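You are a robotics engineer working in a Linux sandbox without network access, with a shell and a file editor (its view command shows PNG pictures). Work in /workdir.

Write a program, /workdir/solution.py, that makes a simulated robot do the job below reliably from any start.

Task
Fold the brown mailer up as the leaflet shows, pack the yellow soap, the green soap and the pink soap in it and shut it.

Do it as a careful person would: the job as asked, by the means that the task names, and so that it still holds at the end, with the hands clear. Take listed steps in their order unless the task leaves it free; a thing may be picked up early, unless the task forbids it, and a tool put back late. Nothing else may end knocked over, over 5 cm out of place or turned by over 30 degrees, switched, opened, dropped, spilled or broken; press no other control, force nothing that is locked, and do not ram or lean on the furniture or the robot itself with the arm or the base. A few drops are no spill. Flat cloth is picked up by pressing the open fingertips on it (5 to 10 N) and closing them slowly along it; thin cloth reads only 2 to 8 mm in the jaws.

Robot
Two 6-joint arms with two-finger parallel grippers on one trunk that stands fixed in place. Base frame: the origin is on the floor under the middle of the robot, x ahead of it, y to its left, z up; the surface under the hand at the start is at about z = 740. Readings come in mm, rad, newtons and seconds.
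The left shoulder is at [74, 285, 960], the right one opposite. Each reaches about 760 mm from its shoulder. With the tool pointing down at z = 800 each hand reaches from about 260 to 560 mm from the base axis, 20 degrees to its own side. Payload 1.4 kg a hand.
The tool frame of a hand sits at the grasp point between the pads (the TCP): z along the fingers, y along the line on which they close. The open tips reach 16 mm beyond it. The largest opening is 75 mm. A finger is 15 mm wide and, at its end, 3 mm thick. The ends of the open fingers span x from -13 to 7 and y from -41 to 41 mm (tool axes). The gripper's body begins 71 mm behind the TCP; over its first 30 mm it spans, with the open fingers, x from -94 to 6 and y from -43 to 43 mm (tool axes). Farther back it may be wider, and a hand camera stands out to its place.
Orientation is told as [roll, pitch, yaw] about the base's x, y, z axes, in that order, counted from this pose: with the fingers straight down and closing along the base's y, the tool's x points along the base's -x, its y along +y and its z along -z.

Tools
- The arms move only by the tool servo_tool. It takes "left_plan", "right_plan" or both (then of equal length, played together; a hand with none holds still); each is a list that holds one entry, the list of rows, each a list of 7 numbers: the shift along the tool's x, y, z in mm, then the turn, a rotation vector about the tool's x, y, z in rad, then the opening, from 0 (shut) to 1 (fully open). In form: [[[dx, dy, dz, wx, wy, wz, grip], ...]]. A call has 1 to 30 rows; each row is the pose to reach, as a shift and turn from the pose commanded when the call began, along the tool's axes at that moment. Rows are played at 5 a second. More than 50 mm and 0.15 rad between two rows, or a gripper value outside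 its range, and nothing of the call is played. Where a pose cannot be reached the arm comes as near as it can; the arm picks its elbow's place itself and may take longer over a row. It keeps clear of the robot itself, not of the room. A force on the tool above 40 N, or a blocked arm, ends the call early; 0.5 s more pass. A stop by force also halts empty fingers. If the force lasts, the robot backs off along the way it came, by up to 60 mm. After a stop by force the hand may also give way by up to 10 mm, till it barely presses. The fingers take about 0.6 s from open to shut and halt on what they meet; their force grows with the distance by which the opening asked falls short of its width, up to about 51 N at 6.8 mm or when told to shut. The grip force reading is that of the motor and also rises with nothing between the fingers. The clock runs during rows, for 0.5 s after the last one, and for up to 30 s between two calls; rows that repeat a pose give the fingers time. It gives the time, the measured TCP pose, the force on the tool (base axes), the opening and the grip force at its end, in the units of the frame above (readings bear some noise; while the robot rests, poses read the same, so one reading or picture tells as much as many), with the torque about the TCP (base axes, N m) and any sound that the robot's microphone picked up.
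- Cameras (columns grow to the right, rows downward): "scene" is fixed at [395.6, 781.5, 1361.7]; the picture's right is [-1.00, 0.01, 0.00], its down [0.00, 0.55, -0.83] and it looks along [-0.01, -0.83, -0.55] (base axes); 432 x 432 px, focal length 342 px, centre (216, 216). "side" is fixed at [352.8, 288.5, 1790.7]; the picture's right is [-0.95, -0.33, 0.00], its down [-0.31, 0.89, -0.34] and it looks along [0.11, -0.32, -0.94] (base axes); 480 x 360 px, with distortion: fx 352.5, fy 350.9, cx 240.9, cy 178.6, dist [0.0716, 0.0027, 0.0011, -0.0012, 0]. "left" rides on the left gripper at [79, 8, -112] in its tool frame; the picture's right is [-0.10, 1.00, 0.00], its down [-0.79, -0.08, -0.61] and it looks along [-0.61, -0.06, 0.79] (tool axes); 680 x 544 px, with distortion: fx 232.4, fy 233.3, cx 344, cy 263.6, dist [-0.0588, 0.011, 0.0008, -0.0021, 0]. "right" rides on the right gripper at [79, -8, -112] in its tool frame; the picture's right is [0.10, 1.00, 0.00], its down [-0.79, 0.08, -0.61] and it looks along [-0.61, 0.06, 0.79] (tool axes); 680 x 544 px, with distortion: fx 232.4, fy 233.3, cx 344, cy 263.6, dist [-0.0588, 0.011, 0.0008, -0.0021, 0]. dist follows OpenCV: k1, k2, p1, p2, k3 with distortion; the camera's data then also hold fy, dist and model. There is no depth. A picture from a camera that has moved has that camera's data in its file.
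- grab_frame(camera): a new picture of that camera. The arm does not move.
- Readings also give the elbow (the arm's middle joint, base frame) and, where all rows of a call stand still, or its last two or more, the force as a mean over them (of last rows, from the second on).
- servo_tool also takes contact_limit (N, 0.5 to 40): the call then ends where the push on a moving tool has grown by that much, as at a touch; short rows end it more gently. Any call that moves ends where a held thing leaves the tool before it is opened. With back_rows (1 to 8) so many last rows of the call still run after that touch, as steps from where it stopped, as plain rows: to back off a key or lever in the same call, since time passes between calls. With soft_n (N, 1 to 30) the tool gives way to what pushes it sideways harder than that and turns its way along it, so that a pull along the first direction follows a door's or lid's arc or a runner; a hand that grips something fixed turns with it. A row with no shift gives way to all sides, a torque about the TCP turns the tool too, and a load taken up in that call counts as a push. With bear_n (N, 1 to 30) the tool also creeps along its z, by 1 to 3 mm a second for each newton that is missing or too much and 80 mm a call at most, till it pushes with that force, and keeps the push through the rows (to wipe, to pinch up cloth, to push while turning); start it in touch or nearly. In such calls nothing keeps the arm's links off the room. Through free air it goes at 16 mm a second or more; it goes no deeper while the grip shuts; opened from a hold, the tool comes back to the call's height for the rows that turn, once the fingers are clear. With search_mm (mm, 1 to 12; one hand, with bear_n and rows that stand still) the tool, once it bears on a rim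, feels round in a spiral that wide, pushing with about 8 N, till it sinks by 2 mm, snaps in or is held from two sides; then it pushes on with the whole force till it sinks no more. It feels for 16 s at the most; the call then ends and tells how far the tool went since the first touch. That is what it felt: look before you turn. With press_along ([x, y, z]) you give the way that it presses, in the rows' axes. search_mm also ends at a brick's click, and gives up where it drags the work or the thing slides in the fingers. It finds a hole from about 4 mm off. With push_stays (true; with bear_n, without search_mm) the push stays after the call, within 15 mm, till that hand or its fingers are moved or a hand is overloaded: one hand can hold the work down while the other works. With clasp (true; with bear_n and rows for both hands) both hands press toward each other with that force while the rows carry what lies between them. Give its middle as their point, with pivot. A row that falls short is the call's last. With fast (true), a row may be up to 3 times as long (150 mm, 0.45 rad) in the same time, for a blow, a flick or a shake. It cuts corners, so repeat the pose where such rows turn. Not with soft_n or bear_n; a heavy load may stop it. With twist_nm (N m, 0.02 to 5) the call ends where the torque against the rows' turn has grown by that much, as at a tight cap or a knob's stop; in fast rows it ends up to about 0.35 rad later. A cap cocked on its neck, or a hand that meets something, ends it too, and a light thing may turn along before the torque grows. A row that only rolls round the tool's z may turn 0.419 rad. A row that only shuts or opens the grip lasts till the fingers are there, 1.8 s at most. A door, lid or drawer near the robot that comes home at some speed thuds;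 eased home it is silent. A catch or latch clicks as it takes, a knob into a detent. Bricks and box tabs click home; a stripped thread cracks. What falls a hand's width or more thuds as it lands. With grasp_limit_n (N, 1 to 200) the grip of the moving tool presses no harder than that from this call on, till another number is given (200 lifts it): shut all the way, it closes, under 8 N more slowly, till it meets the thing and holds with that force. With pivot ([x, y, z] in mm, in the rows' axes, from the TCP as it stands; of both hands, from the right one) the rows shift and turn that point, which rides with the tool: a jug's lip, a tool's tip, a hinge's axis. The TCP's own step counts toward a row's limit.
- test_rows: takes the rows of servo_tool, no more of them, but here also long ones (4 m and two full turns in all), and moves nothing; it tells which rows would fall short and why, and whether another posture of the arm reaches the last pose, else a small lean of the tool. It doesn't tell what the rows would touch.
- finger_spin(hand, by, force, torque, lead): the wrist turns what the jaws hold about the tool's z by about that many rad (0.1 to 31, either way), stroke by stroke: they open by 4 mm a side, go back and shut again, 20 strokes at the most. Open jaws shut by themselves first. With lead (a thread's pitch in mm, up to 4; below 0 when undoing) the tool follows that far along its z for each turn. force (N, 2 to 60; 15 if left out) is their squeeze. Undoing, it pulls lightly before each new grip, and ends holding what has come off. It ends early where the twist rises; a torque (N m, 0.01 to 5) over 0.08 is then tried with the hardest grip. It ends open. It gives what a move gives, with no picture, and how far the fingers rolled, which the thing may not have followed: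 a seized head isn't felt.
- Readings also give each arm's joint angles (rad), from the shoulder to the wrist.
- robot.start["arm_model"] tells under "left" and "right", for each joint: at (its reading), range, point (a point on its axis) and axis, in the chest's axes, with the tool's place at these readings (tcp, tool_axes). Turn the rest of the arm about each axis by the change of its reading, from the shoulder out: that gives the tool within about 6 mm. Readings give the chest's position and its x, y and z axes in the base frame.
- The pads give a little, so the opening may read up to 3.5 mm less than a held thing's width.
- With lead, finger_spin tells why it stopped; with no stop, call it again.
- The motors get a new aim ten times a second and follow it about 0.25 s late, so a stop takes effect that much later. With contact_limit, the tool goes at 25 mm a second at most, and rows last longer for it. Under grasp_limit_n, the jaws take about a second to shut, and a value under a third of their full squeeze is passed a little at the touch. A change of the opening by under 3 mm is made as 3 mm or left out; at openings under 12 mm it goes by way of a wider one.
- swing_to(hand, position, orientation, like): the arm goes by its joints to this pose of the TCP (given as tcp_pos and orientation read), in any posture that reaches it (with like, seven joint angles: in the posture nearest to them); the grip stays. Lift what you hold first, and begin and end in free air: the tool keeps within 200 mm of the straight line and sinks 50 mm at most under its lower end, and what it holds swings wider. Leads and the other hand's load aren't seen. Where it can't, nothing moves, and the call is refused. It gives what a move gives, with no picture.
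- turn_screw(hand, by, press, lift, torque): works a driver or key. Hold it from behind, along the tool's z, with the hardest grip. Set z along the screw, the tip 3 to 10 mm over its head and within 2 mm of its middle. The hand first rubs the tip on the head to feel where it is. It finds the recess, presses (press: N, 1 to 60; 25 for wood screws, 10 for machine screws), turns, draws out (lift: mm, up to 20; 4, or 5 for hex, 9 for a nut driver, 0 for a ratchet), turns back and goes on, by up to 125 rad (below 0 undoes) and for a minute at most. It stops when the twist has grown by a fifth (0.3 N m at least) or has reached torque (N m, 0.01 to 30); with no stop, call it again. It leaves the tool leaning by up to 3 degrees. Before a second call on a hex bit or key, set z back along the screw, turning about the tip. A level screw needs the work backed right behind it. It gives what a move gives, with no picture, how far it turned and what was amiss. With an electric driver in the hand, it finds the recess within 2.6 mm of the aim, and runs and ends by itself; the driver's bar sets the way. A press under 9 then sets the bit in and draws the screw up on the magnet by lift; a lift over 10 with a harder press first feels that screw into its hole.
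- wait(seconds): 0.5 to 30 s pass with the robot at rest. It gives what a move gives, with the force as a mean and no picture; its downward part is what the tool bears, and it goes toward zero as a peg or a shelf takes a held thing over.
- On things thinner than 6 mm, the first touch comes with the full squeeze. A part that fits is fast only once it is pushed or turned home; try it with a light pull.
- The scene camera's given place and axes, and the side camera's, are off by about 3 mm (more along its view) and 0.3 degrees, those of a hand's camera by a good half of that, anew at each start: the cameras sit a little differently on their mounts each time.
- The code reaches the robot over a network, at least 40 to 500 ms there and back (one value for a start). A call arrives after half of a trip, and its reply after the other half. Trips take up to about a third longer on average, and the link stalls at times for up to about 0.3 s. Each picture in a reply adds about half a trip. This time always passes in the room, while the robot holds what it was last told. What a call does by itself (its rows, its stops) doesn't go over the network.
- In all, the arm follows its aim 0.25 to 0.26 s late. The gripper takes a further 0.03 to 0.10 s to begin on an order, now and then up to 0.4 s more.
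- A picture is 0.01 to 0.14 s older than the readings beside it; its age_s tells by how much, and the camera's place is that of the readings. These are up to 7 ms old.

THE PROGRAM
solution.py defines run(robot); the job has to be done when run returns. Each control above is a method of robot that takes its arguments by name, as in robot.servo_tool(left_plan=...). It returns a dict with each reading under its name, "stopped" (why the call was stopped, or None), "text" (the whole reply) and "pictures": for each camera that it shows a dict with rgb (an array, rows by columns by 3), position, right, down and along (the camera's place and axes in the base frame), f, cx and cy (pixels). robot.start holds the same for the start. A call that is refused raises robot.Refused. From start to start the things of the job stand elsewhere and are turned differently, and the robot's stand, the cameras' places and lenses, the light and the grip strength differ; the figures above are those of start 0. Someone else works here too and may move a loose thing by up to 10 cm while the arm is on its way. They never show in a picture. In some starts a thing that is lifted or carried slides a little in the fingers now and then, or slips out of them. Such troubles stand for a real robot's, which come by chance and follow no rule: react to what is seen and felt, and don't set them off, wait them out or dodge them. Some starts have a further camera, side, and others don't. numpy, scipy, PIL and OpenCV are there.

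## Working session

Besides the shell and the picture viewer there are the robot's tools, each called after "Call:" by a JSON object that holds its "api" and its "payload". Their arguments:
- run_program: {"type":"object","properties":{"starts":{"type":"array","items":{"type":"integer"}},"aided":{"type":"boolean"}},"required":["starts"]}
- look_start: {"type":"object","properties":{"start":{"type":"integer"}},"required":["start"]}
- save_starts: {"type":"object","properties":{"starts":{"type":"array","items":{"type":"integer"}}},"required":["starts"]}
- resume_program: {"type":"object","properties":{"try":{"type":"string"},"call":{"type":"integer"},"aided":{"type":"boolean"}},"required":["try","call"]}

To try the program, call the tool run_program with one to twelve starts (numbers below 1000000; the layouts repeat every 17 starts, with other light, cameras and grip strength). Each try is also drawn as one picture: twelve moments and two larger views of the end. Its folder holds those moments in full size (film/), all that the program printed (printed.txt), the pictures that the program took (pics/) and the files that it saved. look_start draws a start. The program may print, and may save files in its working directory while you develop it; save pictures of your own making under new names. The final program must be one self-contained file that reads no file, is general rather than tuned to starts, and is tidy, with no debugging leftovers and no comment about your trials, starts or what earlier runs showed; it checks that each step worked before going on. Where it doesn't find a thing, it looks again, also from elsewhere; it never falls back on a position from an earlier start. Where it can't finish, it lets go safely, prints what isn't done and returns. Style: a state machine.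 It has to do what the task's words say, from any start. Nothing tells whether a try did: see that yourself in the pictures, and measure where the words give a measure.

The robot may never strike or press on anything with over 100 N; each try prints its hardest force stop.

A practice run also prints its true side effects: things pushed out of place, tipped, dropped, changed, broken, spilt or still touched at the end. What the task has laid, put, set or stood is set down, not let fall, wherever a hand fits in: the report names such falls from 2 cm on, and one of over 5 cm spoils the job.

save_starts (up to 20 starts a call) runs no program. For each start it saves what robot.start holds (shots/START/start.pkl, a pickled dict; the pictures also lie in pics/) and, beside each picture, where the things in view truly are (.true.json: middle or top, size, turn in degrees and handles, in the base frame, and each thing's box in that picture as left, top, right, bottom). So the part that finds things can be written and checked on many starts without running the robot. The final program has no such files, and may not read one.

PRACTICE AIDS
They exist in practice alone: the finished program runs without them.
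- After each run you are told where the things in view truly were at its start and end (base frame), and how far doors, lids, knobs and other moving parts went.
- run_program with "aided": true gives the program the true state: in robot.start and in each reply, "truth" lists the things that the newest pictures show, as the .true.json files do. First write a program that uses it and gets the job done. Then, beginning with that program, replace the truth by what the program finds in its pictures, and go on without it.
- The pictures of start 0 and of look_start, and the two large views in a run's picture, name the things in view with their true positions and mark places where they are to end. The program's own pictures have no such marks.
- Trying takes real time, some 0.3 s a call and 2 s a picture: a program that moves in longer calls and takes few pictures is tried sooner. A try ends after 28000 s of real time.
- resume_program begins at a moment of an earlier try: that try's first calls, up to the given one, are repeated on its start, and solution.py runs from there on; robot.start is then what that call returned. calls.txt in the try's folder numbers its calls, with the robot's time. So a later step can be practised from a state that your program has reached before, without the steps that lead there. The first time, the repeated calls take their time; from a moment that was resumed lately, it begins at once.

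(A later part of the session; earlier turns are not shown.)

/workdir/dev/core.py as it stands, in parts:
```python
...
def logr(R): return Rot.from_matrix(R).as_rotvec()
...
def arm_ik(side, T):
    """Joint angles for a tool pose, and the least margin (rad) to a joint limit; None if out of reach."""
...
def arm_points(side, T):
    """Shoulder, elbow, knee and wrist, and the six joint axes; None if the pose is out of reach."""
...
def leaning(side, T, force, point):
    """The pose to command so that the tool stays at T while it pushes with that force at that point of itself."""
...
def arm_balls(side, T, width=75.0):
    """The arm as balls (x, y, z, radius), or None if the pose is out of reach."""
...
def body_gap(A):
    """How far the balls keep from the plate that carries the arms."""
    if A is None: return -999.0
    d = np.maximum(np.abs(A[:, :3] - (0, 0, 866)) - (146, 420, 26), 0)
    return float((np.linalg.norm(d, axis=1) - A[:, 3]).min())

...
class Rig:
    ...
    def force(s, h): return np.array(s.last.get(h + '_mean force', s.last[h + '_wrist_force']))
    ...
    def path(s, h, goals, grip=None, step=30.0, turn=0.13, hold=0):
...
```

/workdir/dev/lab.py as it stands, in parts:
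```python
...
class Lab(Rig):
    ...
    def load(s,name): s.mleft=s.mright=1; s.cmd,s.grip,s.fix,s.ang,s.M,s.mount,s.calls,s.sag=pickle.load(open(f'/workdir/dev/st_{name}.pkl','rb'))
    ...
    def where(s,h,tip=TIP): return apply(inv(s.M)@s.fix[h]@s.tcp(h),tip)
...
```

```bash
cd /workdir/dev; cat > t23.py <<'EOF'
from dbg import *
import glob
from scipy.optimize import least_squares
np.set_printoptions(precision=2)
for f in sorted(glob.glob('/workdir/runs/*/ident.pkl')):
    D=pickle.load(open(f,'rb')); print(f); h='right'
    qc=np.array([arm_ik(h,d['cmd'][h])[0] for d in D]); dq=np.vstack([np.zeros(6),deg(np.diff(qc,axis=0))])
    for key,sel in (('now',[d['tcp'][h] for d in D[:60]]),('late',[d['tcp2'] if 'tcp2' in d else d['later'][h] for d in D[:60]])):
        lag=deg(qc[:60]-np.array([arm_ik(h,T)[0] for T in sel])); R=[]; P=[]
        for j in range(6):
            def sim(p):
                z=0; out=[]
                for d in dq[:60,j]: z=np.sign(d)*p[0]+(z-np.sign(d)*p[0])*np.exp(-abs(d)/p[1]); out.append(z+p[2])
                return np.array(out)
            r=least_squares(lambda p:(sim(p)-lag[:,j])[1:],[.3,.5,0],bounds=([0,.02,-2],[3,5,2])); P.append(r.x); R.append(r.fun)
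        R=np.array(R).T; e=np.array([d['cmd'][h][:3,3]-T[:3,3] for d,T in zip(D,sel)])[1:]
        J=[np.cross(A,d['cmd'][h][:3,3]-p).T for d in D[1:60] for p,A in [arm_points(h,d['cmd'][h])]]
        print(' ',key,'raw mean',e.mean(0),'sd',e.std(0),'left over',np.array([j@rad(r) for j,r in zip(J,R)]).std(0)); print('     c',np.array(P)[:,0],'w',np.array(P)[:,1],'o',np.array(P)[:,2])
    S=[(d,q) for d,q in zip(D,dq) if 'true' in d and d['q']>.5][1:]
    E=np.array([np.r_[d['true'][:3,3]-d['tcp2'][:3,3],logr(d['true'][:3,:3]@d['tcp2'][:3,:3].T)] for d,q in S])
    print('  unseen',len(S),'mean',E[:,:3].mean(0),deg(E[:,3:].mean(0)),'sd',E[:,:3].std(0),deg(E[:,3:].std(0)),'step',np.diff(E[:,:3],axis=0).std(0),'fit sd',np.median([d['sd'][:3] for d,q in S],0))
    U=deg([np.linalg.solve(np.vstack([np.cross(A,d['tcp2'][:3,3]-p).T,A.T]),e) for (d,q),e in zip(S,E) for p,A in [arm_points(h,d['tcp2'])]]); sg=np.sign([q for d,q in S])
    print('    by direction',[(round(np.polyfit(sg[:,j],U[:,j],1)[0],2),round(U[:,j].std(),2)) for j in range(6)])
EOF
python3 t23.py | sed 's/np.float64//g'
```

```text
/workdir/runs/079_start1/ident.pkl
  now raw mean [-0.55  0.26  0.22] sd [2.78 1.28 0.88] left over [1.09 0.89 0.55]
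     c [0.07 0.23 0.19 0.91 0.7  0.87] w [0.24 0.32 0.08 0.8  0.7  0.82] o [-0.01 -0.02 -0.07  0.02 -0.05  0.04]
  late raw mean [-0.46  0.29  0.2 ] sd [2.64 1.23 0.88] left over [1.05 1.02 0.52]
     c [0.07 0.22 0.17 0.84 0.68 0.82] w [0.22 0.31 0.08 0.82 0.71 0.81] o [-0.01 -0.02 -0.06  0.   -0.04  0.05]
  unseen 49 mean [-4.45 -5.12 -1.13] [-3.99  0.68  6.66] sd [1.96 1.1  0.95] [0.43 0.8  0.41] step [2.25 1.37 0.8 ] fit sd [0.46 0.56 0.78]
    by direction [((-0.08), (0.15)), ((0.01), (0.18)), ((0.07), (0.21)), ((0.25), (0.44)), ((-0.08), (0.22)), ((0.24), (0.38))]
/workdir/runs/079_start10/ident.pkl
  now raw mean [-0.68 -0.06  0.04] sd [2.65 1.34 0.93] left over [1.13 0.89 0.56]
     c [0.1  0.26 0.25 0.95 0.8  0.96] w [0.49 0.38 0.35 0.85 0.8  0.86] o [-0.02 -0.05  0.02 -0.03  0.01 -0.06]
  late raw mean [-0.6  -0.01  0.03] sd [2.51 1.27 0.93] left over [1.08 0.95 0.54]
     c [0.1  0.24 0.22 0.88 0.79 0.9 ] w [0.44 0.41 0.34 0.94 0.81 0.87] o [-0.02 -0.05  0.01 -0.05  0.01 -0.04]
  unseen 49 mean [-0.15 -6.49 -1.57] [-2.88  1.13  0.82] sd [1.18 1.09 0.72] [0.2  0.32 0.21] step [1.15 1.22 0.56] fit sd [0.46 0.48 0.9 ]
    by direction [((-0.11), (0.2)), ((-0.02), (0.08)), ((0.02), (0.14)), ((0.09), (0.23)), ((-0.01), (0.11)), ((0.09), (0.2))]
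/workdir/runs/079_start4/ident.pkl
  now raw mean [-0.06  0.23  0.18] sd [2.75 1.34 0.89] left over [1.42 1.34 0.79]
     c [0.12 0.23 0.27 0.97 0.7  0.83] w [0.85 0.23 0.5  1.14 0.69 0.88] o [-0.02  0.01 -0.05 -0.12  0.01 -0.01]
  late raw mean [0.03 0.28 0.18] sd [2.67 1.26 0.89] left over [1.45 1.34 0.77]
     c [0.11 0.21 0.25 0.92 0.66 0.76] w [0.8  0.16 0.49 1.32 0.69 0.85] o [-0.02  0.02 -0.06 -0.14  0.    0.  ]
  unseen 49 mean [ 0.72 -5.52 -1.71] [-3.83  0.84  1.4 ] sd [1.76 1.36 0.83] [0.25 0.49 0.4 ] step [2.28 1.49 0.57] fit sd [0.36 0.58 0.33]
    by direction [((-0.1), (0.26)), ((-0.02), (0.09)), ((0.05), (0.2)), ((0.21), (0.47)), ((-0.06), (0.2)), ((0.21), (0.38))]
```

```bash
mkdir -p /workdir/src && cd /workdir/src && cat > p1_geometry.py <<'EOF'
"""Folds a roll-end mailer from its flat blank, packs three soaps in it and shuts it.

The program is a state machine (class Job). It keeps a model of the mailer (its place on the mat and
the angle of each crease) and fits that model to the hand cameras' pictures. The next state is chosen
from what the model shows, so a step that did not take is done again.

Lengths are in mm, forces in newtons, and angles in degrees unless a name or a docstring says rad.
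"""
import cv2
import numpy as np
from scipy.ndimage import gaussian_filter1d
from scipy.optimize import least_squares
from scipy.spatial import ConvexHull
from scipy.spatial.transform import Rotation

# ---------------------------------------------------------------------------------------- geometry

EX, EY, EZ = np.eye(3)
TOOL_DOWN = np.diag([-1.0, 1.0, -1.0])
TABLE = 740.0
rad, deg, norm = np.radians, np.degrees, np.linalg.norm


def vec(*values):
    return np.array(values, float)


def unit(v):
    return np.asarray(v, float) / norm(v)


def sin(angle):
    return np.sin(rad(angle))


def cos(angle):
    return np.cos(rad(angle))


def rotv(w):
    """The rotation matrix of a rotation vector in rad."""
    return cv2.Rodrigues(np.asarray(w, float).reshape(3))[0]


def logr(R):
    """The rotation vector in rad of a rotation matrix."""
    return Rotation.from_matrix(R).as_rotvec()


def turn(axis, angle):
    return rotv(np.asarray(axis, float) * rad(angle))


def pose(R=None, p=(0, 0, 0)):
    T = np.eye(4)
    if R is not None:
        T[:3, :3] = R
    T[:3, 3] = p
    return T


def inv(T):
    return pose(T[:3, :3].T, -T[:3, :3].T @ T[:3, 3])


def apply(T, points):
    return np.asarray(points, float) @ T[:3, :3].T + T[:3, 3]


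def about(point, axis, angle):
    """The turn about an axis through a point."""
    R = turn(axis, angle)
    return pose(R, point - R @ np.asarray(point, float))


def shifted(T, x=0, y=0, z=0):
    return pose(None, (x, y, z)) @ T


def between(A, B, t):
    return pose(A[:3, :3] @ rotv(t * logr(A[:3, :3].T @ B[:3, :3])), A[:3, 3] + t * (B[:3, 3] - A[:3, 3]))


def apart(A, B):
    """The distance and the angle between two poses."""
    return norm(A[:3, 3] - B[:3, 3]), deg(norm(logr(A[:3, :3].T @ B[:3, :3])))


def yaw_of(T):
    return deg(np.arctan2(T[1, 0], T[0, 0]))


def orthonormal(M):
    U, _, V = np.linalg.svd(M)
    return U @ V


def tool(point, z, x, at=(0, 0, 0)):
    """The tool pose with these axes that has its own point `at` on `point`."""
    z = unit(z)
    x = unit(x - (np.asarray(x, float) @ z) * z)
    R = np.c_[x, np.cross(z, x), z]
    return pose(R, point - R @ np.asarray(at, float))


# -------------------------------------------------------------------------------------------- arms

RIGHT, LEFT = 1, -1
BOTH = (RIGHT, LEFT)
SIDE_NAME = {RIGHT: 'right', LEFT: 'left'}
JOINT_LOW = vec(-2.58, -1.53, 0.035, -1.535, 0.035, -2.059)
JOINT_HIGH = vec(3.02, 2.06, 3.05, 1.535, 3.106, 2.059)
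JOINT_STIFFNESS = vec(330, 600, 400, 25, 13, 14) * 1000  # N mm per rad
JOINT_LAG = rad(vec(0.08, 0.2, 0.18, 0.62, 0.55, 0.6))  # how far friction makes each joint trail
WRIST = vec(-44, 0, -166.3)  # in the tool's frame
WIDEST = 75.0


def arm_angles(side, T):
    """The joint angles in rad for a tool pose, and the least margin in degrees to a joint's end."""
    x, z = T[:3, 0], T[:3, 2]
    wrist = apply(T, WRIST) - vec(60, -300 * side, 960)
    azimuth = np.arctan2(wrist[1], wrist[0])
    radial, across = vec(np.cos(azimuth), np.sin(azimuth), 0), vec(-np.sin(azimuth), np.cos(azimuth), 0)
    last = unit(vec(z @ radial, z[2]))
    out, high = np.hypot(wrist[0], wrist[1]) - 20 - 74 * last[0], wrist[2] - 74 * last[1]
    upper, lower, kink = 264.0, np.hypot(245, 60), np.arctan2(60, 245)
    far = np.clip(np.hypot(out, high), 60, upper + lower - 0.01)
    q2 = np.pi / 2 - np.arctan2(high, out) - np.arccos((upper ** 2 + far ** 2 - lower ** 2) / (2 * upper * far))
    q3 = np.pi + kink - np.arccos((upper ** 2 + lower ** 2 - far ** 2) / (2 * upper * lower))
    q4 = (1.5 * np.pi - q2 - q3 - np.arctan2(last[1], last[0])) % (2 * np.pi) - np.pi
    normal = last[1] * radial - last[0] * EZ
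    roll = np.arctan2(np.cross(normal, x) @ z, normal @ x)
    q = vec(side * azimuth, q2, q3, q4, np.pi / 2 - side * np.arcsin(np.clip(z @ across, -1, 1)), side * roll)
    return q, deg(min((q - JOINT_LOW).min(), (JOINT_HIGH - q).min(), q3 - kink - 0.05))


def arm_links(side, q):
    """The tool's pose at these joint angles, and the places of the elbow, the forearm's end and the wrist."""
    radial = vec(np.cos(q[0]), side * np.sin(q[0]), 0)

    def way(angle):
        return np.cos(angle) * radial + np.sin(angle) * EZ

    a1, a2, a3 = np.pi / 2 - np.cumsum(q[1:4])
    elbow = vec(60, -300 * side, 960) + 20 * radial + 264 * way(a1)
    knee = elbow + 245 * way(a2) + 60 * way(a2 + np.pi / 2)
    wrist = knee + 74 * way(a3)
    z = np.sin(q[4]) * way(a3) + side * np.cos(q[4]) * np.cross(EZ, radial)
    return tool(wrist, z, rotv(z * side * q[5]) @ -way(a3 + np.pi / 2), WRIST), elbow, knee, wrist


def arm_bent(side, T, change):
    """The tool's pose when the joints turn by `change` (rad) from where they are at T."""
    q = arm_angles(side, T)[0]
    return arm_links(side, q + change)[0] @ inv(arm_links(side, q)[0]) @ T


def arm_give(side, T, force, point):
    """How far (rad) the soft joints must be overdriven for this point of the tool to push with this force."""
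    q = arm_angles(side, T)[0]
    here = apply(arm_links(side, q)[0], point)
    moves = np.array([apply(arm_links(side, q + step)[0], point) - here for step in 0.001 * np.eye(6)]) * 1000
    return moves @ force / JOINT_STIFFNESS


def turn_through(side, A, B):
    """Poses from A to B: the grasp point goes straight and the wrist turns the way that its joints allow."""
    qa, qb = arm_angles(side, A)[0], arm_angles(side, B)[0]
    n = 1 + int(np.abs(qb - qa).max() / 0.5)
    return [pose(arm_links(side, qa + t * (qb - qa))[0][:3, :3], A[:3, 3] + t * (B[:3, 3] - A[:3, 3]))
            for t in np.arange(1, n) / n] + [B]


def ease(side, T):
    """The least of the arm's joint margin (degrees) and its gap (mm) to the plate that carries the arms."""
    q, margin = arm_angles(side, T)
    _, _, knee, wrist = arm_links(side, q)
    motor = wrist + 66 * unit(np.cross(np.cross(EZ, wrist - vec(60, -300 * side, 0)), knee - wrist))
    balls = np.array([knee, wrist, motor, *apply(T, [(88, -8 * side, -118), (-72, 45, -66), (-72, -45, -66)])])
    gaps = norm(np.maximum(np.abs(balls - (0, 0, 866)) - (146, 420, 26), 0), axis=1) - (53, 37, 37, 21, 22, 22)
    return min(margin, gaps.min())


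def hand_parts(width):
    """Convex pieces of a gripper as corner points in its tool frame; the last one is the camera's boom."""
    def box(xs, ys, zs):
        return np.array([(x, y, z) for x in xs for y in ys for z in zs], float)

    parts = []
    for s in (-1, 1):
        w = s * width / 2
        neck = box((-25.5, 6.8), (w, w + 7.2 * s), [-12])
        parts += [np.vstack([box((-3.5, 6.5), (w, w + 2.2 * s), [16.5]), box((-13, 6.6), (w, w + 4 * s), [6]), neck]),
                  np.vstack([neck, box((-55, 7), (w, w + 22 * s), [-47]), box((-62, 7), (w, w + 24 * s), [-60])]),
                  np.vstack([box((-55, -50), (w, w + 20 * s), [-46]), box((-94, -50), (w, w + 22 * s), (-58, -72))]),
                  box((-94, 7), (w - 30 * s, w + 25 * s), (-59, -73))]
    barrel = np.array([(31 * cos(a) - 44, 31 * sin(a), z) for a in range(0, 360, 30) for z in (-92, -215)])
    return parts + [box((-94, 7), (-44, 44), (-72, -92)), barrel, box((-20, 90), (-14, 14), (-124, -100))]


EOF
cat > p2_mailer.py <<'EOF'
# ------------------------------------------------------------------------------- the mailer's model
# The mailer's frame has its origin in the middle of the floor panel, x to the right and y toward the lid.

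HALF = 1.5  # half the card's thickness
WALL_Y = 51.5  # where the front and back walls are hinged
EAR_X = 95.0
LID_LENGTH = 99.3
WALL_HEIGHT = 63.3


def blank_panels():
    """Each panel of the flat blank: its parent, a point on its crease, the crease's axis and its outline."""
    def whole(half):
        return half + [(-x, y) for x, y in reversed(half)]

    tuck = [(83, 214.1), (83, 251), (81.3, 259.4), (76.6, 266.6), (69.4, 271.3), (61, 273)]
    front = [(95, -51.5), (95, -115.5), (12, -115.5), (10, -109), (5, -104.8)]
    ear = [(95, 55.5), (139, 55.5), (143.2, 60), (143.2, 97), (117.5, 111.5), (95, 112.8)]
    wing = [(86.5, 117.7), (95, 118.7), (103, 121.3), (112, 126.5), (122, 135), (132, 147), (141, 160),
            (141, 189.5), (86.5, 209)]
    panels = {'floor': (None, (0, 0), (0, 0), whole([(98.3, -51.5), (98.3, 51.5)])),
              'front': ('floor', (0, -51.5), (-1, 0), whole(front)),
              'back': ('floor', (0, 51.5), (1, 0), whole([(95, 51.5), (95, 114.8)])),
              'lid': ('back', (0, 114.8), (1, 0), whole([(86.5, 114.8), (86.5, 214.1)])),
              'tuck': ('lid', (0, 214.1), (1, 0), whole(tuck))}
    for side in (LEFT, RIGHT):
        strips = {'outer': [(98.3, 53.4), (161.3, 53.4)], 'top': [(161.3, 49.4), (168.1, 49.2)],
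                  'inner': [(168.1, 49.2), (230.5, 46.6)]}
        flaps = [('front_ear', 'front', [(x, -y) for x, y in ear]), ('back_ear', 'back', ear), ('wing', 'lid', wing)]
        flaps += [(name, parent, strips[name] + [(x, -y) for x, y in reversed(strips[name])])
                  for name, parent in (('outer', 'floor'), ('top', ('outer', side)), ('inner', ('top', side)))]
        for name, parent, outline in flaps:
            panels[name, side] = (parent, (side * outline[0][0], 0), (0, -side), [(side * x, y) for x, y in outline])
    return panels


PANELS = blank_panels()
INDEX = {name: i for i, name in enumerate(PANELS)}
PARENT = [INDEX.get(panel[0], -1) for panel in PANELS.values()]
PIVOT = np.array([(*panel[1], 0) for panel in PANELS.values()], float)
AXIS = np.array([(*panel[2], 0) for panel in PANELS.values()], float)
OUTLINE = [np.array([(x, y, 0) for x, y in panel[3]], float) for panel in PANELS.values()]
COUNT = len(PANELS)


def carried_by():
    """A table that tells whether crease j moves panel i."""
    table = np.eye(COUNT, dtype=bool)
    for i in range(1, COUNT):
        table[i] |= table[PARENT[i]]
    return table


def panel_atlas():
    """The panel's number at each half millimetre of the flat blank, and 255 beside it."""
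    atlas = np.full((840, 1000), 255, np.uint8)
    for i, outline in enumerate(OUTLINE):
        cv2.fillPoly(atlas, [np.round((outline[:, :2] + (250, 130)) * 32).astype(np.int32)], i, shift=4)
    return atlas


MOVES, ATLAS = carried_by(), panel_atlas()


def panel_at(points):
    column = np.clip(np.round((points[..., 0] + 250) * 2), 0, 999).astype(int)
    row = np.clip(np.round((points[..., 1] + 130) * 2), 0, 839).astype(int)
    return ATLAS[row, column]


def rim_samples(step=4.0):
    """Points along the panels' rims: place, outward normal, panel, and the panel beyond (the same at a cut edge)."""
    rows = []
    for i, outline in enumerate(OUTLINE):
        for a, b in zip(outline, np.roll(outline, -1, 0)):
            n = max(1, round(norm(b - a) / step))
            out = np.cross(unit(b - a), EZ)
            if panel_at((a + b) / 2 - out) != i:
                out = -out
            for t in (np.arange(n) + 0.5) / n:
                point = a + t * (b - a)
                j = int(panel_at(point + 1.2 * out))
                if j != PARENT[i]:
                    rows.append((*point, *out, i, j if j != 255 and PARENT[j] == i else i))
    for side in BOTH:  # the slots in the floor that take the tabs
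        for y in (-7, -2.4, 2.4, 7):
            rows += [(side * 89.2, y, 0, side, 0, 0, 0, 0), (side * 94.2, y, 0, -side, 0, 0, 0, 0)]
    rows = np.array(rows)
    return rows[:, :3], rows[:, 3:6], rows[:, 6].astype(int), rows[:, 7].astype(int)


RIM_POINT, RIM_OUT, RIM_PANEL, RIM_NEXT = rim_samples()


def panel_frames(place, angles):
    """For each panel, the pose that takes it from the flat blank to where it is."""
    frames = [place]
    for i in range(1, COUNT):
        frames.append(frames[PARENT[i]] @ about(PIVOT[i], AXIS[i], angles[i]))
    return np.array(frames)


def cast(frames, eye, points):
    """Where each ray from the eye through a point meets each panel (1 at the point, inf for a miss)."""
    R = frames[:, :3, :3]
    origin = np.einsum('kji,kj->ki', R, eye - frames[:, :3, 3])
    ray = (points - eye) @ R
    t = -origin[:, None, 2] / np.where(np.abs(ray[..., 2]) < 1e-9, 1e-9, ray[..., 2])
    hit = panel_at(origin[:, None] + t[..., None] * ray) == np.arange(COUNT)[:, None]
    return np.where(hit & (t > 0), t, np.inf)


def on_table(x, y, yaw=-90.0, z=TABLE + HALF):
    return pose(turn(EZ, yaw), (x, y, z))


EOF
cat p1_geometry.py p2_mailer.py > /tmp/m12.py; cd /workdir/dev; cat > /tmp/chk.py <<'EOF'
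import sys; sys.path[:0]=['/tmp','/workdir/dev']
import m12 as m, core as c, numpy as np
rng=np.random.default_rng(0); w=0
for i in range(300):
    sd=rng.choice([1,-1]); h=m.SIDE_NAME[sd]
    T=c.pose(c.rotv(rng.normal(size=3)*.4)@c.R_DOWN,(350,-sd*120,820)+rng.normal(size=3)*50)
    q,mg=c.arm_ik(h,T)
    if q is None: assert m.arm_angles(sd,T)[1]<0; continue
    q2,mg2=m.arm_angles(sd,T); w=max(w,abs(q-q2).max(),abs(m.arm_links(sd,q)[0]-T).max())
    F=rng.normal(size=3)*8; a=c.leaning(h,T,F,(1,2,18)); b=m.arm_bent(sd,T,m.arm_give(sd,T,F,(1,2,18)))
    if i<6: print(c.gap(a,b),c.gap(a,T),round(m.ease(sd,T),1),round(np.degrees(mg),1),round(c.body_gap(c.arm_balls(h,T)),1))
print(w,len(m.RIM_POINT))
EOF
python3 /tmp/chk.py
```

```text
(np.float64(0.013449650577867938), np.float64(7.263059002690842e-05)) (np.float64(31.26114668502918), np.float64(0.12479096395706582)) 18.0 18.0 156.4
(np.float64(0.005414500108925165), np.float64(2.6149343532275048e-05)) (np.float64(16.364120518194518), np.float64(0.07924302787474731)) 46.1 46.1 139.9
(np.float64(0.011980545562468758), np.float64(5.108644519483559e-05)) (np.float64(21.806661648097027), np.float64(0.1094384928929162)) -5.8 -5.8 198.2
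(np.float64(0.0017716361501698779), np.float64(9.012519208683288e-06)) (np.float64(17.48732685260017), np.float64(0.08895642602209716)) 48.2 50.4 48.2
(np.float64(0.016789775622481035), np.float64(9.470164834386534e-05)) (np.float64(51.27539357792126), np.float64(0.24994949108760695)) 57.0 57.0 162.1
(np.float64(0.011289866755896426), np.float64(5.057841948915829e-05)) (np.float64(24.39687862532632), np.float64(0.10910431831294909)) -19.2 -19.2 127.5
4.547473508864641e-13 991
```

```bash
cd /workdir; ls; ls src dev; wc -l src/* dev/*.py; cat src/p1_geometry.py
```

```text
dev
pics
runs
shots
solution.py
src
start0
tmp
tools.py
dev:
__pycache__
clear.pkl
core.py
dbg.py
dry.py
errs.pkl
exp.py
exp_home.py
job.py
lab.py
last.sh
lid.sh
log.txt
model.py
ops.py
outline.py
plan.py
see.py
show.py
st_a.pkl
st_b.pkl
st_c.pkl
st_d.pkl
st_e.pkl
st_f.pkl
st_g.pkl
st_h.pkl
st_i.pkl
st_j.pkl
st_k.pkl
st_l.pkl
st_m.pkl
st_n.pkl
st_o.pkl
st_p.pkl
st_q.pkl
st_r.pkl
st_s.pkl
st_t.pkl
st_u.pkl
st_v.pkl
t1.py
t10.py
t11.py
t12.py
t13.py
t14.py
t15.py
t16.py
t17.py
t18.py
t19.py
t2.py
t20.py
t21.py
t22.py
t23.py
t3.py
t4.py
t5.py
t6.py
t7.py
t8.py
t9.py
track.py

src:
p1_geometry.py
p2_mailer.py
   201 src/p1_geometry.py
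   116 src/p2_mailer.py
   226 dev/core.py
    29 dev/dbg.py
    44 dev/dry.py
    20 dev/exp.py
    12 dev/exp_home.py
   129 dev/job.py
    74 dev/lab.py
    95 dev/model.py
   395 dev/ops.py
    46 dev/outline.py
    63 dev/plan.py
    82 dev/see.py
    11 dev/show.py
    12 dev/t1.py
     6 dev/t10.py
    10 dev/t11.py
    22 dev/t12.py
    15 dev/t13.py
    13 dev/t14.py
     6 dev/t15.py
     6 dev/t16.py
     7 dev/t17.py
    24 dev/t18.py
    12 dev/t19.py
    37 dev/t2.py
    12 dev/t20.py
    21 dev/t21.py
    12 dev/t22.py
    23 dev/t23.py
    18 dev/t3.py
    21 dev/t4.py
     8 dev/t5.py
    13 dev/t6.py
    12 dev/t7.py
    18 dev/t8.py
    26 dev/t9.py
   156 dev/track.py
  2053 total
"""Folds a roll-end mailer from its flat blank, packs three soaps in it and shuts it.

The program is a state machine (class Job). It keeps a model of the mailer (its place on the mat and
the angle of each crease) and fits that model to the hand cameras' pictures. The next state is chosen
from what the model shows, so a step that did not take is done again.

Lengths are in mm, forces in newtons, and angles in degrees unless a name or a docstring says rad.
"""
import cv2
import numpy as np
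from scipy.ndimage import gaussian_filter1d
from scipy.optimize import least_squares
from scipy.spatial import ConvexHull
from scipy.spatial.transform import Rotation

# ---------------------------------------------------------------------------------------- geometry

EX, EY, EZ = np.eye(3)
TOOL_DOWN = np.diag([-1.0, 1.0, -1.0])
TABLE = 740.0
rad, deg, norm = np.radians, np.degrees, np.linalg.norm


def vec(*values):
    return np.array(values, float)


def unit(v):
    return np.asarray(v, float) / norm(v)


def sin(angle):
    return np.sin(rad(angle))


def cos(angle):
    return np.cos(rad(angle))


def rotv(w):
    """The rotation matrix of a rotation vector in rad."""
    return cv2.Rodrigues(np.asarray(w, float).reshape(3))[0]


def logr(R):
    """The rotation vector in rad of a rotation matrix."""
    return Rotation.from_matrix(R).as_rotvec()


def turn(axis, angle):
    return rotv(np.asarray(axis, float) * rad(angle))


def pose(R=None, p=(0, 0, 0)):
    T = np.eye(4)
    if R is not None:
        T[:3, :3] = R
    T[:3, 3] = p
    return T


def inv(T):
    return pose(T[:3, :3].T, -T[:3, :3].T @ T[:3, 3])


def apply(T, points):
    return np.asarray(points, float) @ T[:3, :3].T + T[:3, 3]


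def about(point, axis, angle):
    """The turn about an axis through a point."""
    R = turn(axis, angle)
    return pose(R, point - R @ np.asarray(point, float))


def shifted(T, x=0, y=0, z=0):
    return pose(None, (x, y, z)) @ T


def between(A, B, t):
    return pose(A[:3, :3] @ rotv(t * logr(A[:3, :3].T @ B[:3, :3])), A[:3, 3] + t * (B[:3, 3] - A[:3, 3]))


def apart(A, B):
    """The distance and the angle between two poses."""
    return norm(A[:3, 3] - B[:3, 3]), deg(norm(logr(A[:3, :3].T @ B[:3, :3])))


def yaw_of(T):
    return deg(np.arctan2(T[1, 0], T[0, 0]))


def orthonormal(M):
    U, _, V = np.linalg.svd(M)
    return U @ V


def tool(point, z, x, at=(0, 0, 0)):
    """The tool pose with these axes that has its own point `at` on `point`."""
    z = unit(z)
    x = unit(x - (np.asarray(x, float) @ z) * z)
    R = np.c_[x, np.cross(z, x), z]
    return pose(R, point - R @ np.asarray(at, float))


# -------------------------------------------------------------------------------------------- arms

RIGHT, LEFT = 1, -1
BOTH = (RIGHT, LEFT)
SIDE_NAME = {RIGHT: 'right', LEFT: 'left'}
JOINT_LOW = vec(-2.58, -1.53, 0.035, -1.535, 0.035, -2.059)
JOINT_HIGH = vec(3.02, 2.06, 3.05, 1.535, 3.106, 2.059)
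JOINT_STIFFNESS = vec(330, 600, 400, 25, 13, 14) * 1000  # N mm per rad
JOINT_LAG = rad(vec(0.08, 0.2, 0.18, 0.62, 0.55, 0.6))  # how far friction makes each joint trail
WRIST = vec(-44, 0, -166.3)  # in the tool's frame
WIDEST = 75.0


def arm_angles(side, T):
    """The joint angles in rad for a tool pose, and the least margin in degrees to a joint's end."""
    x, z = T[:3, 0], T[:3, 2]
    wrist = apply(T, WRIST) - vec(60, -300 * side, 960)
    azimuth = np.arctan2(wrist[1], wrist[0])
    radial, across = vec(np.cos(azimuth), np.sin(azimuth), 0), vec(-np.sin(azimuth), np.cos(azimuth), 0)
    last = unit(vec(z @ radial, z[2]))
    out, high = np.hypot(wrist[0], wrist[1]) - 20 - 74 * last[0], wrist[2] - 74 * last[1]
    upper, lower, kink = 264.0, np.hypot(245, 60), np.arctan2(60, 245)
    far = np.clip(np.hypot(out, high), 60, upper + lower - 0.01)
    q2 = np.pi / 2 - np.arctan2(high, out) - np.arccos((upper ** 2 + far ** 2 - lower ** 2) / (2 * upper * far))
    q3 = np.pi + kink - np.arccos((upper ** 2 + lower ** 2 - far ** 2) / (2 * upper * lower))
    q4 = (1.5 * np.pi - q2 - q3 - np.arctan2(last[1], last[0])) % (2 * np.pi) - np.pi
    normal = last[1] * radial - last[0] * EZ
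    roll = np.arctan2(np.cross(normal, x) @ z, normal @ x)
    q = vec(side * azimuth, q2, q3, q4, np.pi / 2 - side * np.arcsin(np.clip(z @ across, -1, 1)), side * roll)
    return q, deg(min((q - JOINT_LOW).min(), (JOINT_HIGH - q).min(), q3 - kink - 0.05))


def arm_links(side, q):
    """The tool's pose at these joint angles, and the places of the elbow, the forearm's end and the wrist."""
    radial = vec(np.cos(q[0]), side * np.sin(q[0]), 0)

    def way(angle):
        return np.cos(angle) * radial + np.sin(angle) * EZ

    a1, a2, a3 = np.pi / 2 - np.cumsum(q[1:4])
    elbow = vec(60, -300 * side, 960) + 20 * radial + 264 * way(a1)
    knee = elbow + 245 * way(a2) + 60 * way(a2 + np.pi / 2)
    wrist = knee + 74 * way(a3)
    z = np.sin(q[4]) * way(a3) + side * np.cos(q[4]) * np.cross(EZ, radial)
    return tool(wrist, z, rotv(z * side * q[5]) @ -way(a3 + np.pi / 2), WRIST), elbow, knee, wrist


def arm_bent(side, T, change):
    """The tool's pose when the joints turn by `change` (rad) from where they are at T."""
    q = arm_angles(side, T)[0]
    return arm_links(side, q + change)[0] @ inv(arm_links(side, q)[0]) @ T


def arm_give(side, T, force, point):
    """How far (rad) the soft joints must be overdriven for this point of the tool to push with this force."""
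    q = arm_angles(side, T)[0]
    here = apply(arm_links(side, q)[0], point)
    moves = np.array([apply(arm_links(side, q + step)[0], point) - here for step in 0.001 * np.eye(6)]) * 1000
    return moves @ force / JOINT_STIFFNESS


def turn_through(side, A, B):
    """Poses from A to B: the grasp point goes straight and the wrist turns the way that its joints allow."""
    qa, qb = arm_angles(side, A)[0], arm_angles(side, B)[0]
    n = 1 + int(np.abs(qb - qa).max() / 0.5)
    return [pose(arm_links(side, qa + t * (qb - qa))[0][:3, :3], A[:3, 3] + t * (B[:3, 3] - A[:3, 3]))
            for t in np.arange(1, n) / n] + [B]


def ease(side, T):
    """The least of the arm's joint margin (degrees) and its gap (mm) to the plate that carries the arms."""
    q, margin = arm_angles(side, T)
    _, _, knee, wrist = arm_links(side, q)
    motor = wrist + 66 * unit(np.cross(np.cross(EZ, wrist - vec(60, -300 * side, 0)), knee - wrist))
    balls = np.array([knee, wrist, motor, *apply(T, [(88, -8 * side, -118), (-72, 45, -66), (-72, -45, -66)])])
    gaps = norm(np.maximum(np.abs(balls - (0, 0, 866)) - (146, 420, 26), 0), axis=1) - (53, 37, 37, 21, 22, 22)
    return min(margin, gaps.min())


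def hand_parts(width):
    """Convex pieces of a gripper as corner points in its tool frame; the last one is the camera's boom."""
    def box(xs, ys, zs):
        return np.array([(x, y, z) for x in xs for y in ys for z in zs], float)

    parts = []
    for s in (-1, 1):
        w = s * width / 2
        neck = box((-25.5, 6.8), (w, w + 7.2 * s), [-12])
        parts += [np.vstack([box((-3.5, 6.5), (w, w + 2.2 * s), [16.5]), box((-13, 6.6), (w, w + 4 * s), [6]), neck]),
                  np.vstack([neck, box((-55, 7), (w, w + 22 * s), [-47]), box((-62, 7), (w, w + 24 * s), [-60])]),
                  np.vstack([box((-55, -50), (w, w + 20 * s), [-46]), box((-94, -50), (w, w + 22 * s), (-58, -72))]),
                  box((-94, 7), (w - 30 * s, w + 25 * s), (-59, -73))]
    barrel = np.array([(31 * cos(a) - 44, 31 * sin(a), z) for a in range(0, 360, 30) for z in (-92, -215)])
    return parts + [box((-94, 7), (-44, 44), (-72, -92)), barrel, box((-20, 90), (-14, 14), (-124, -100))]
```

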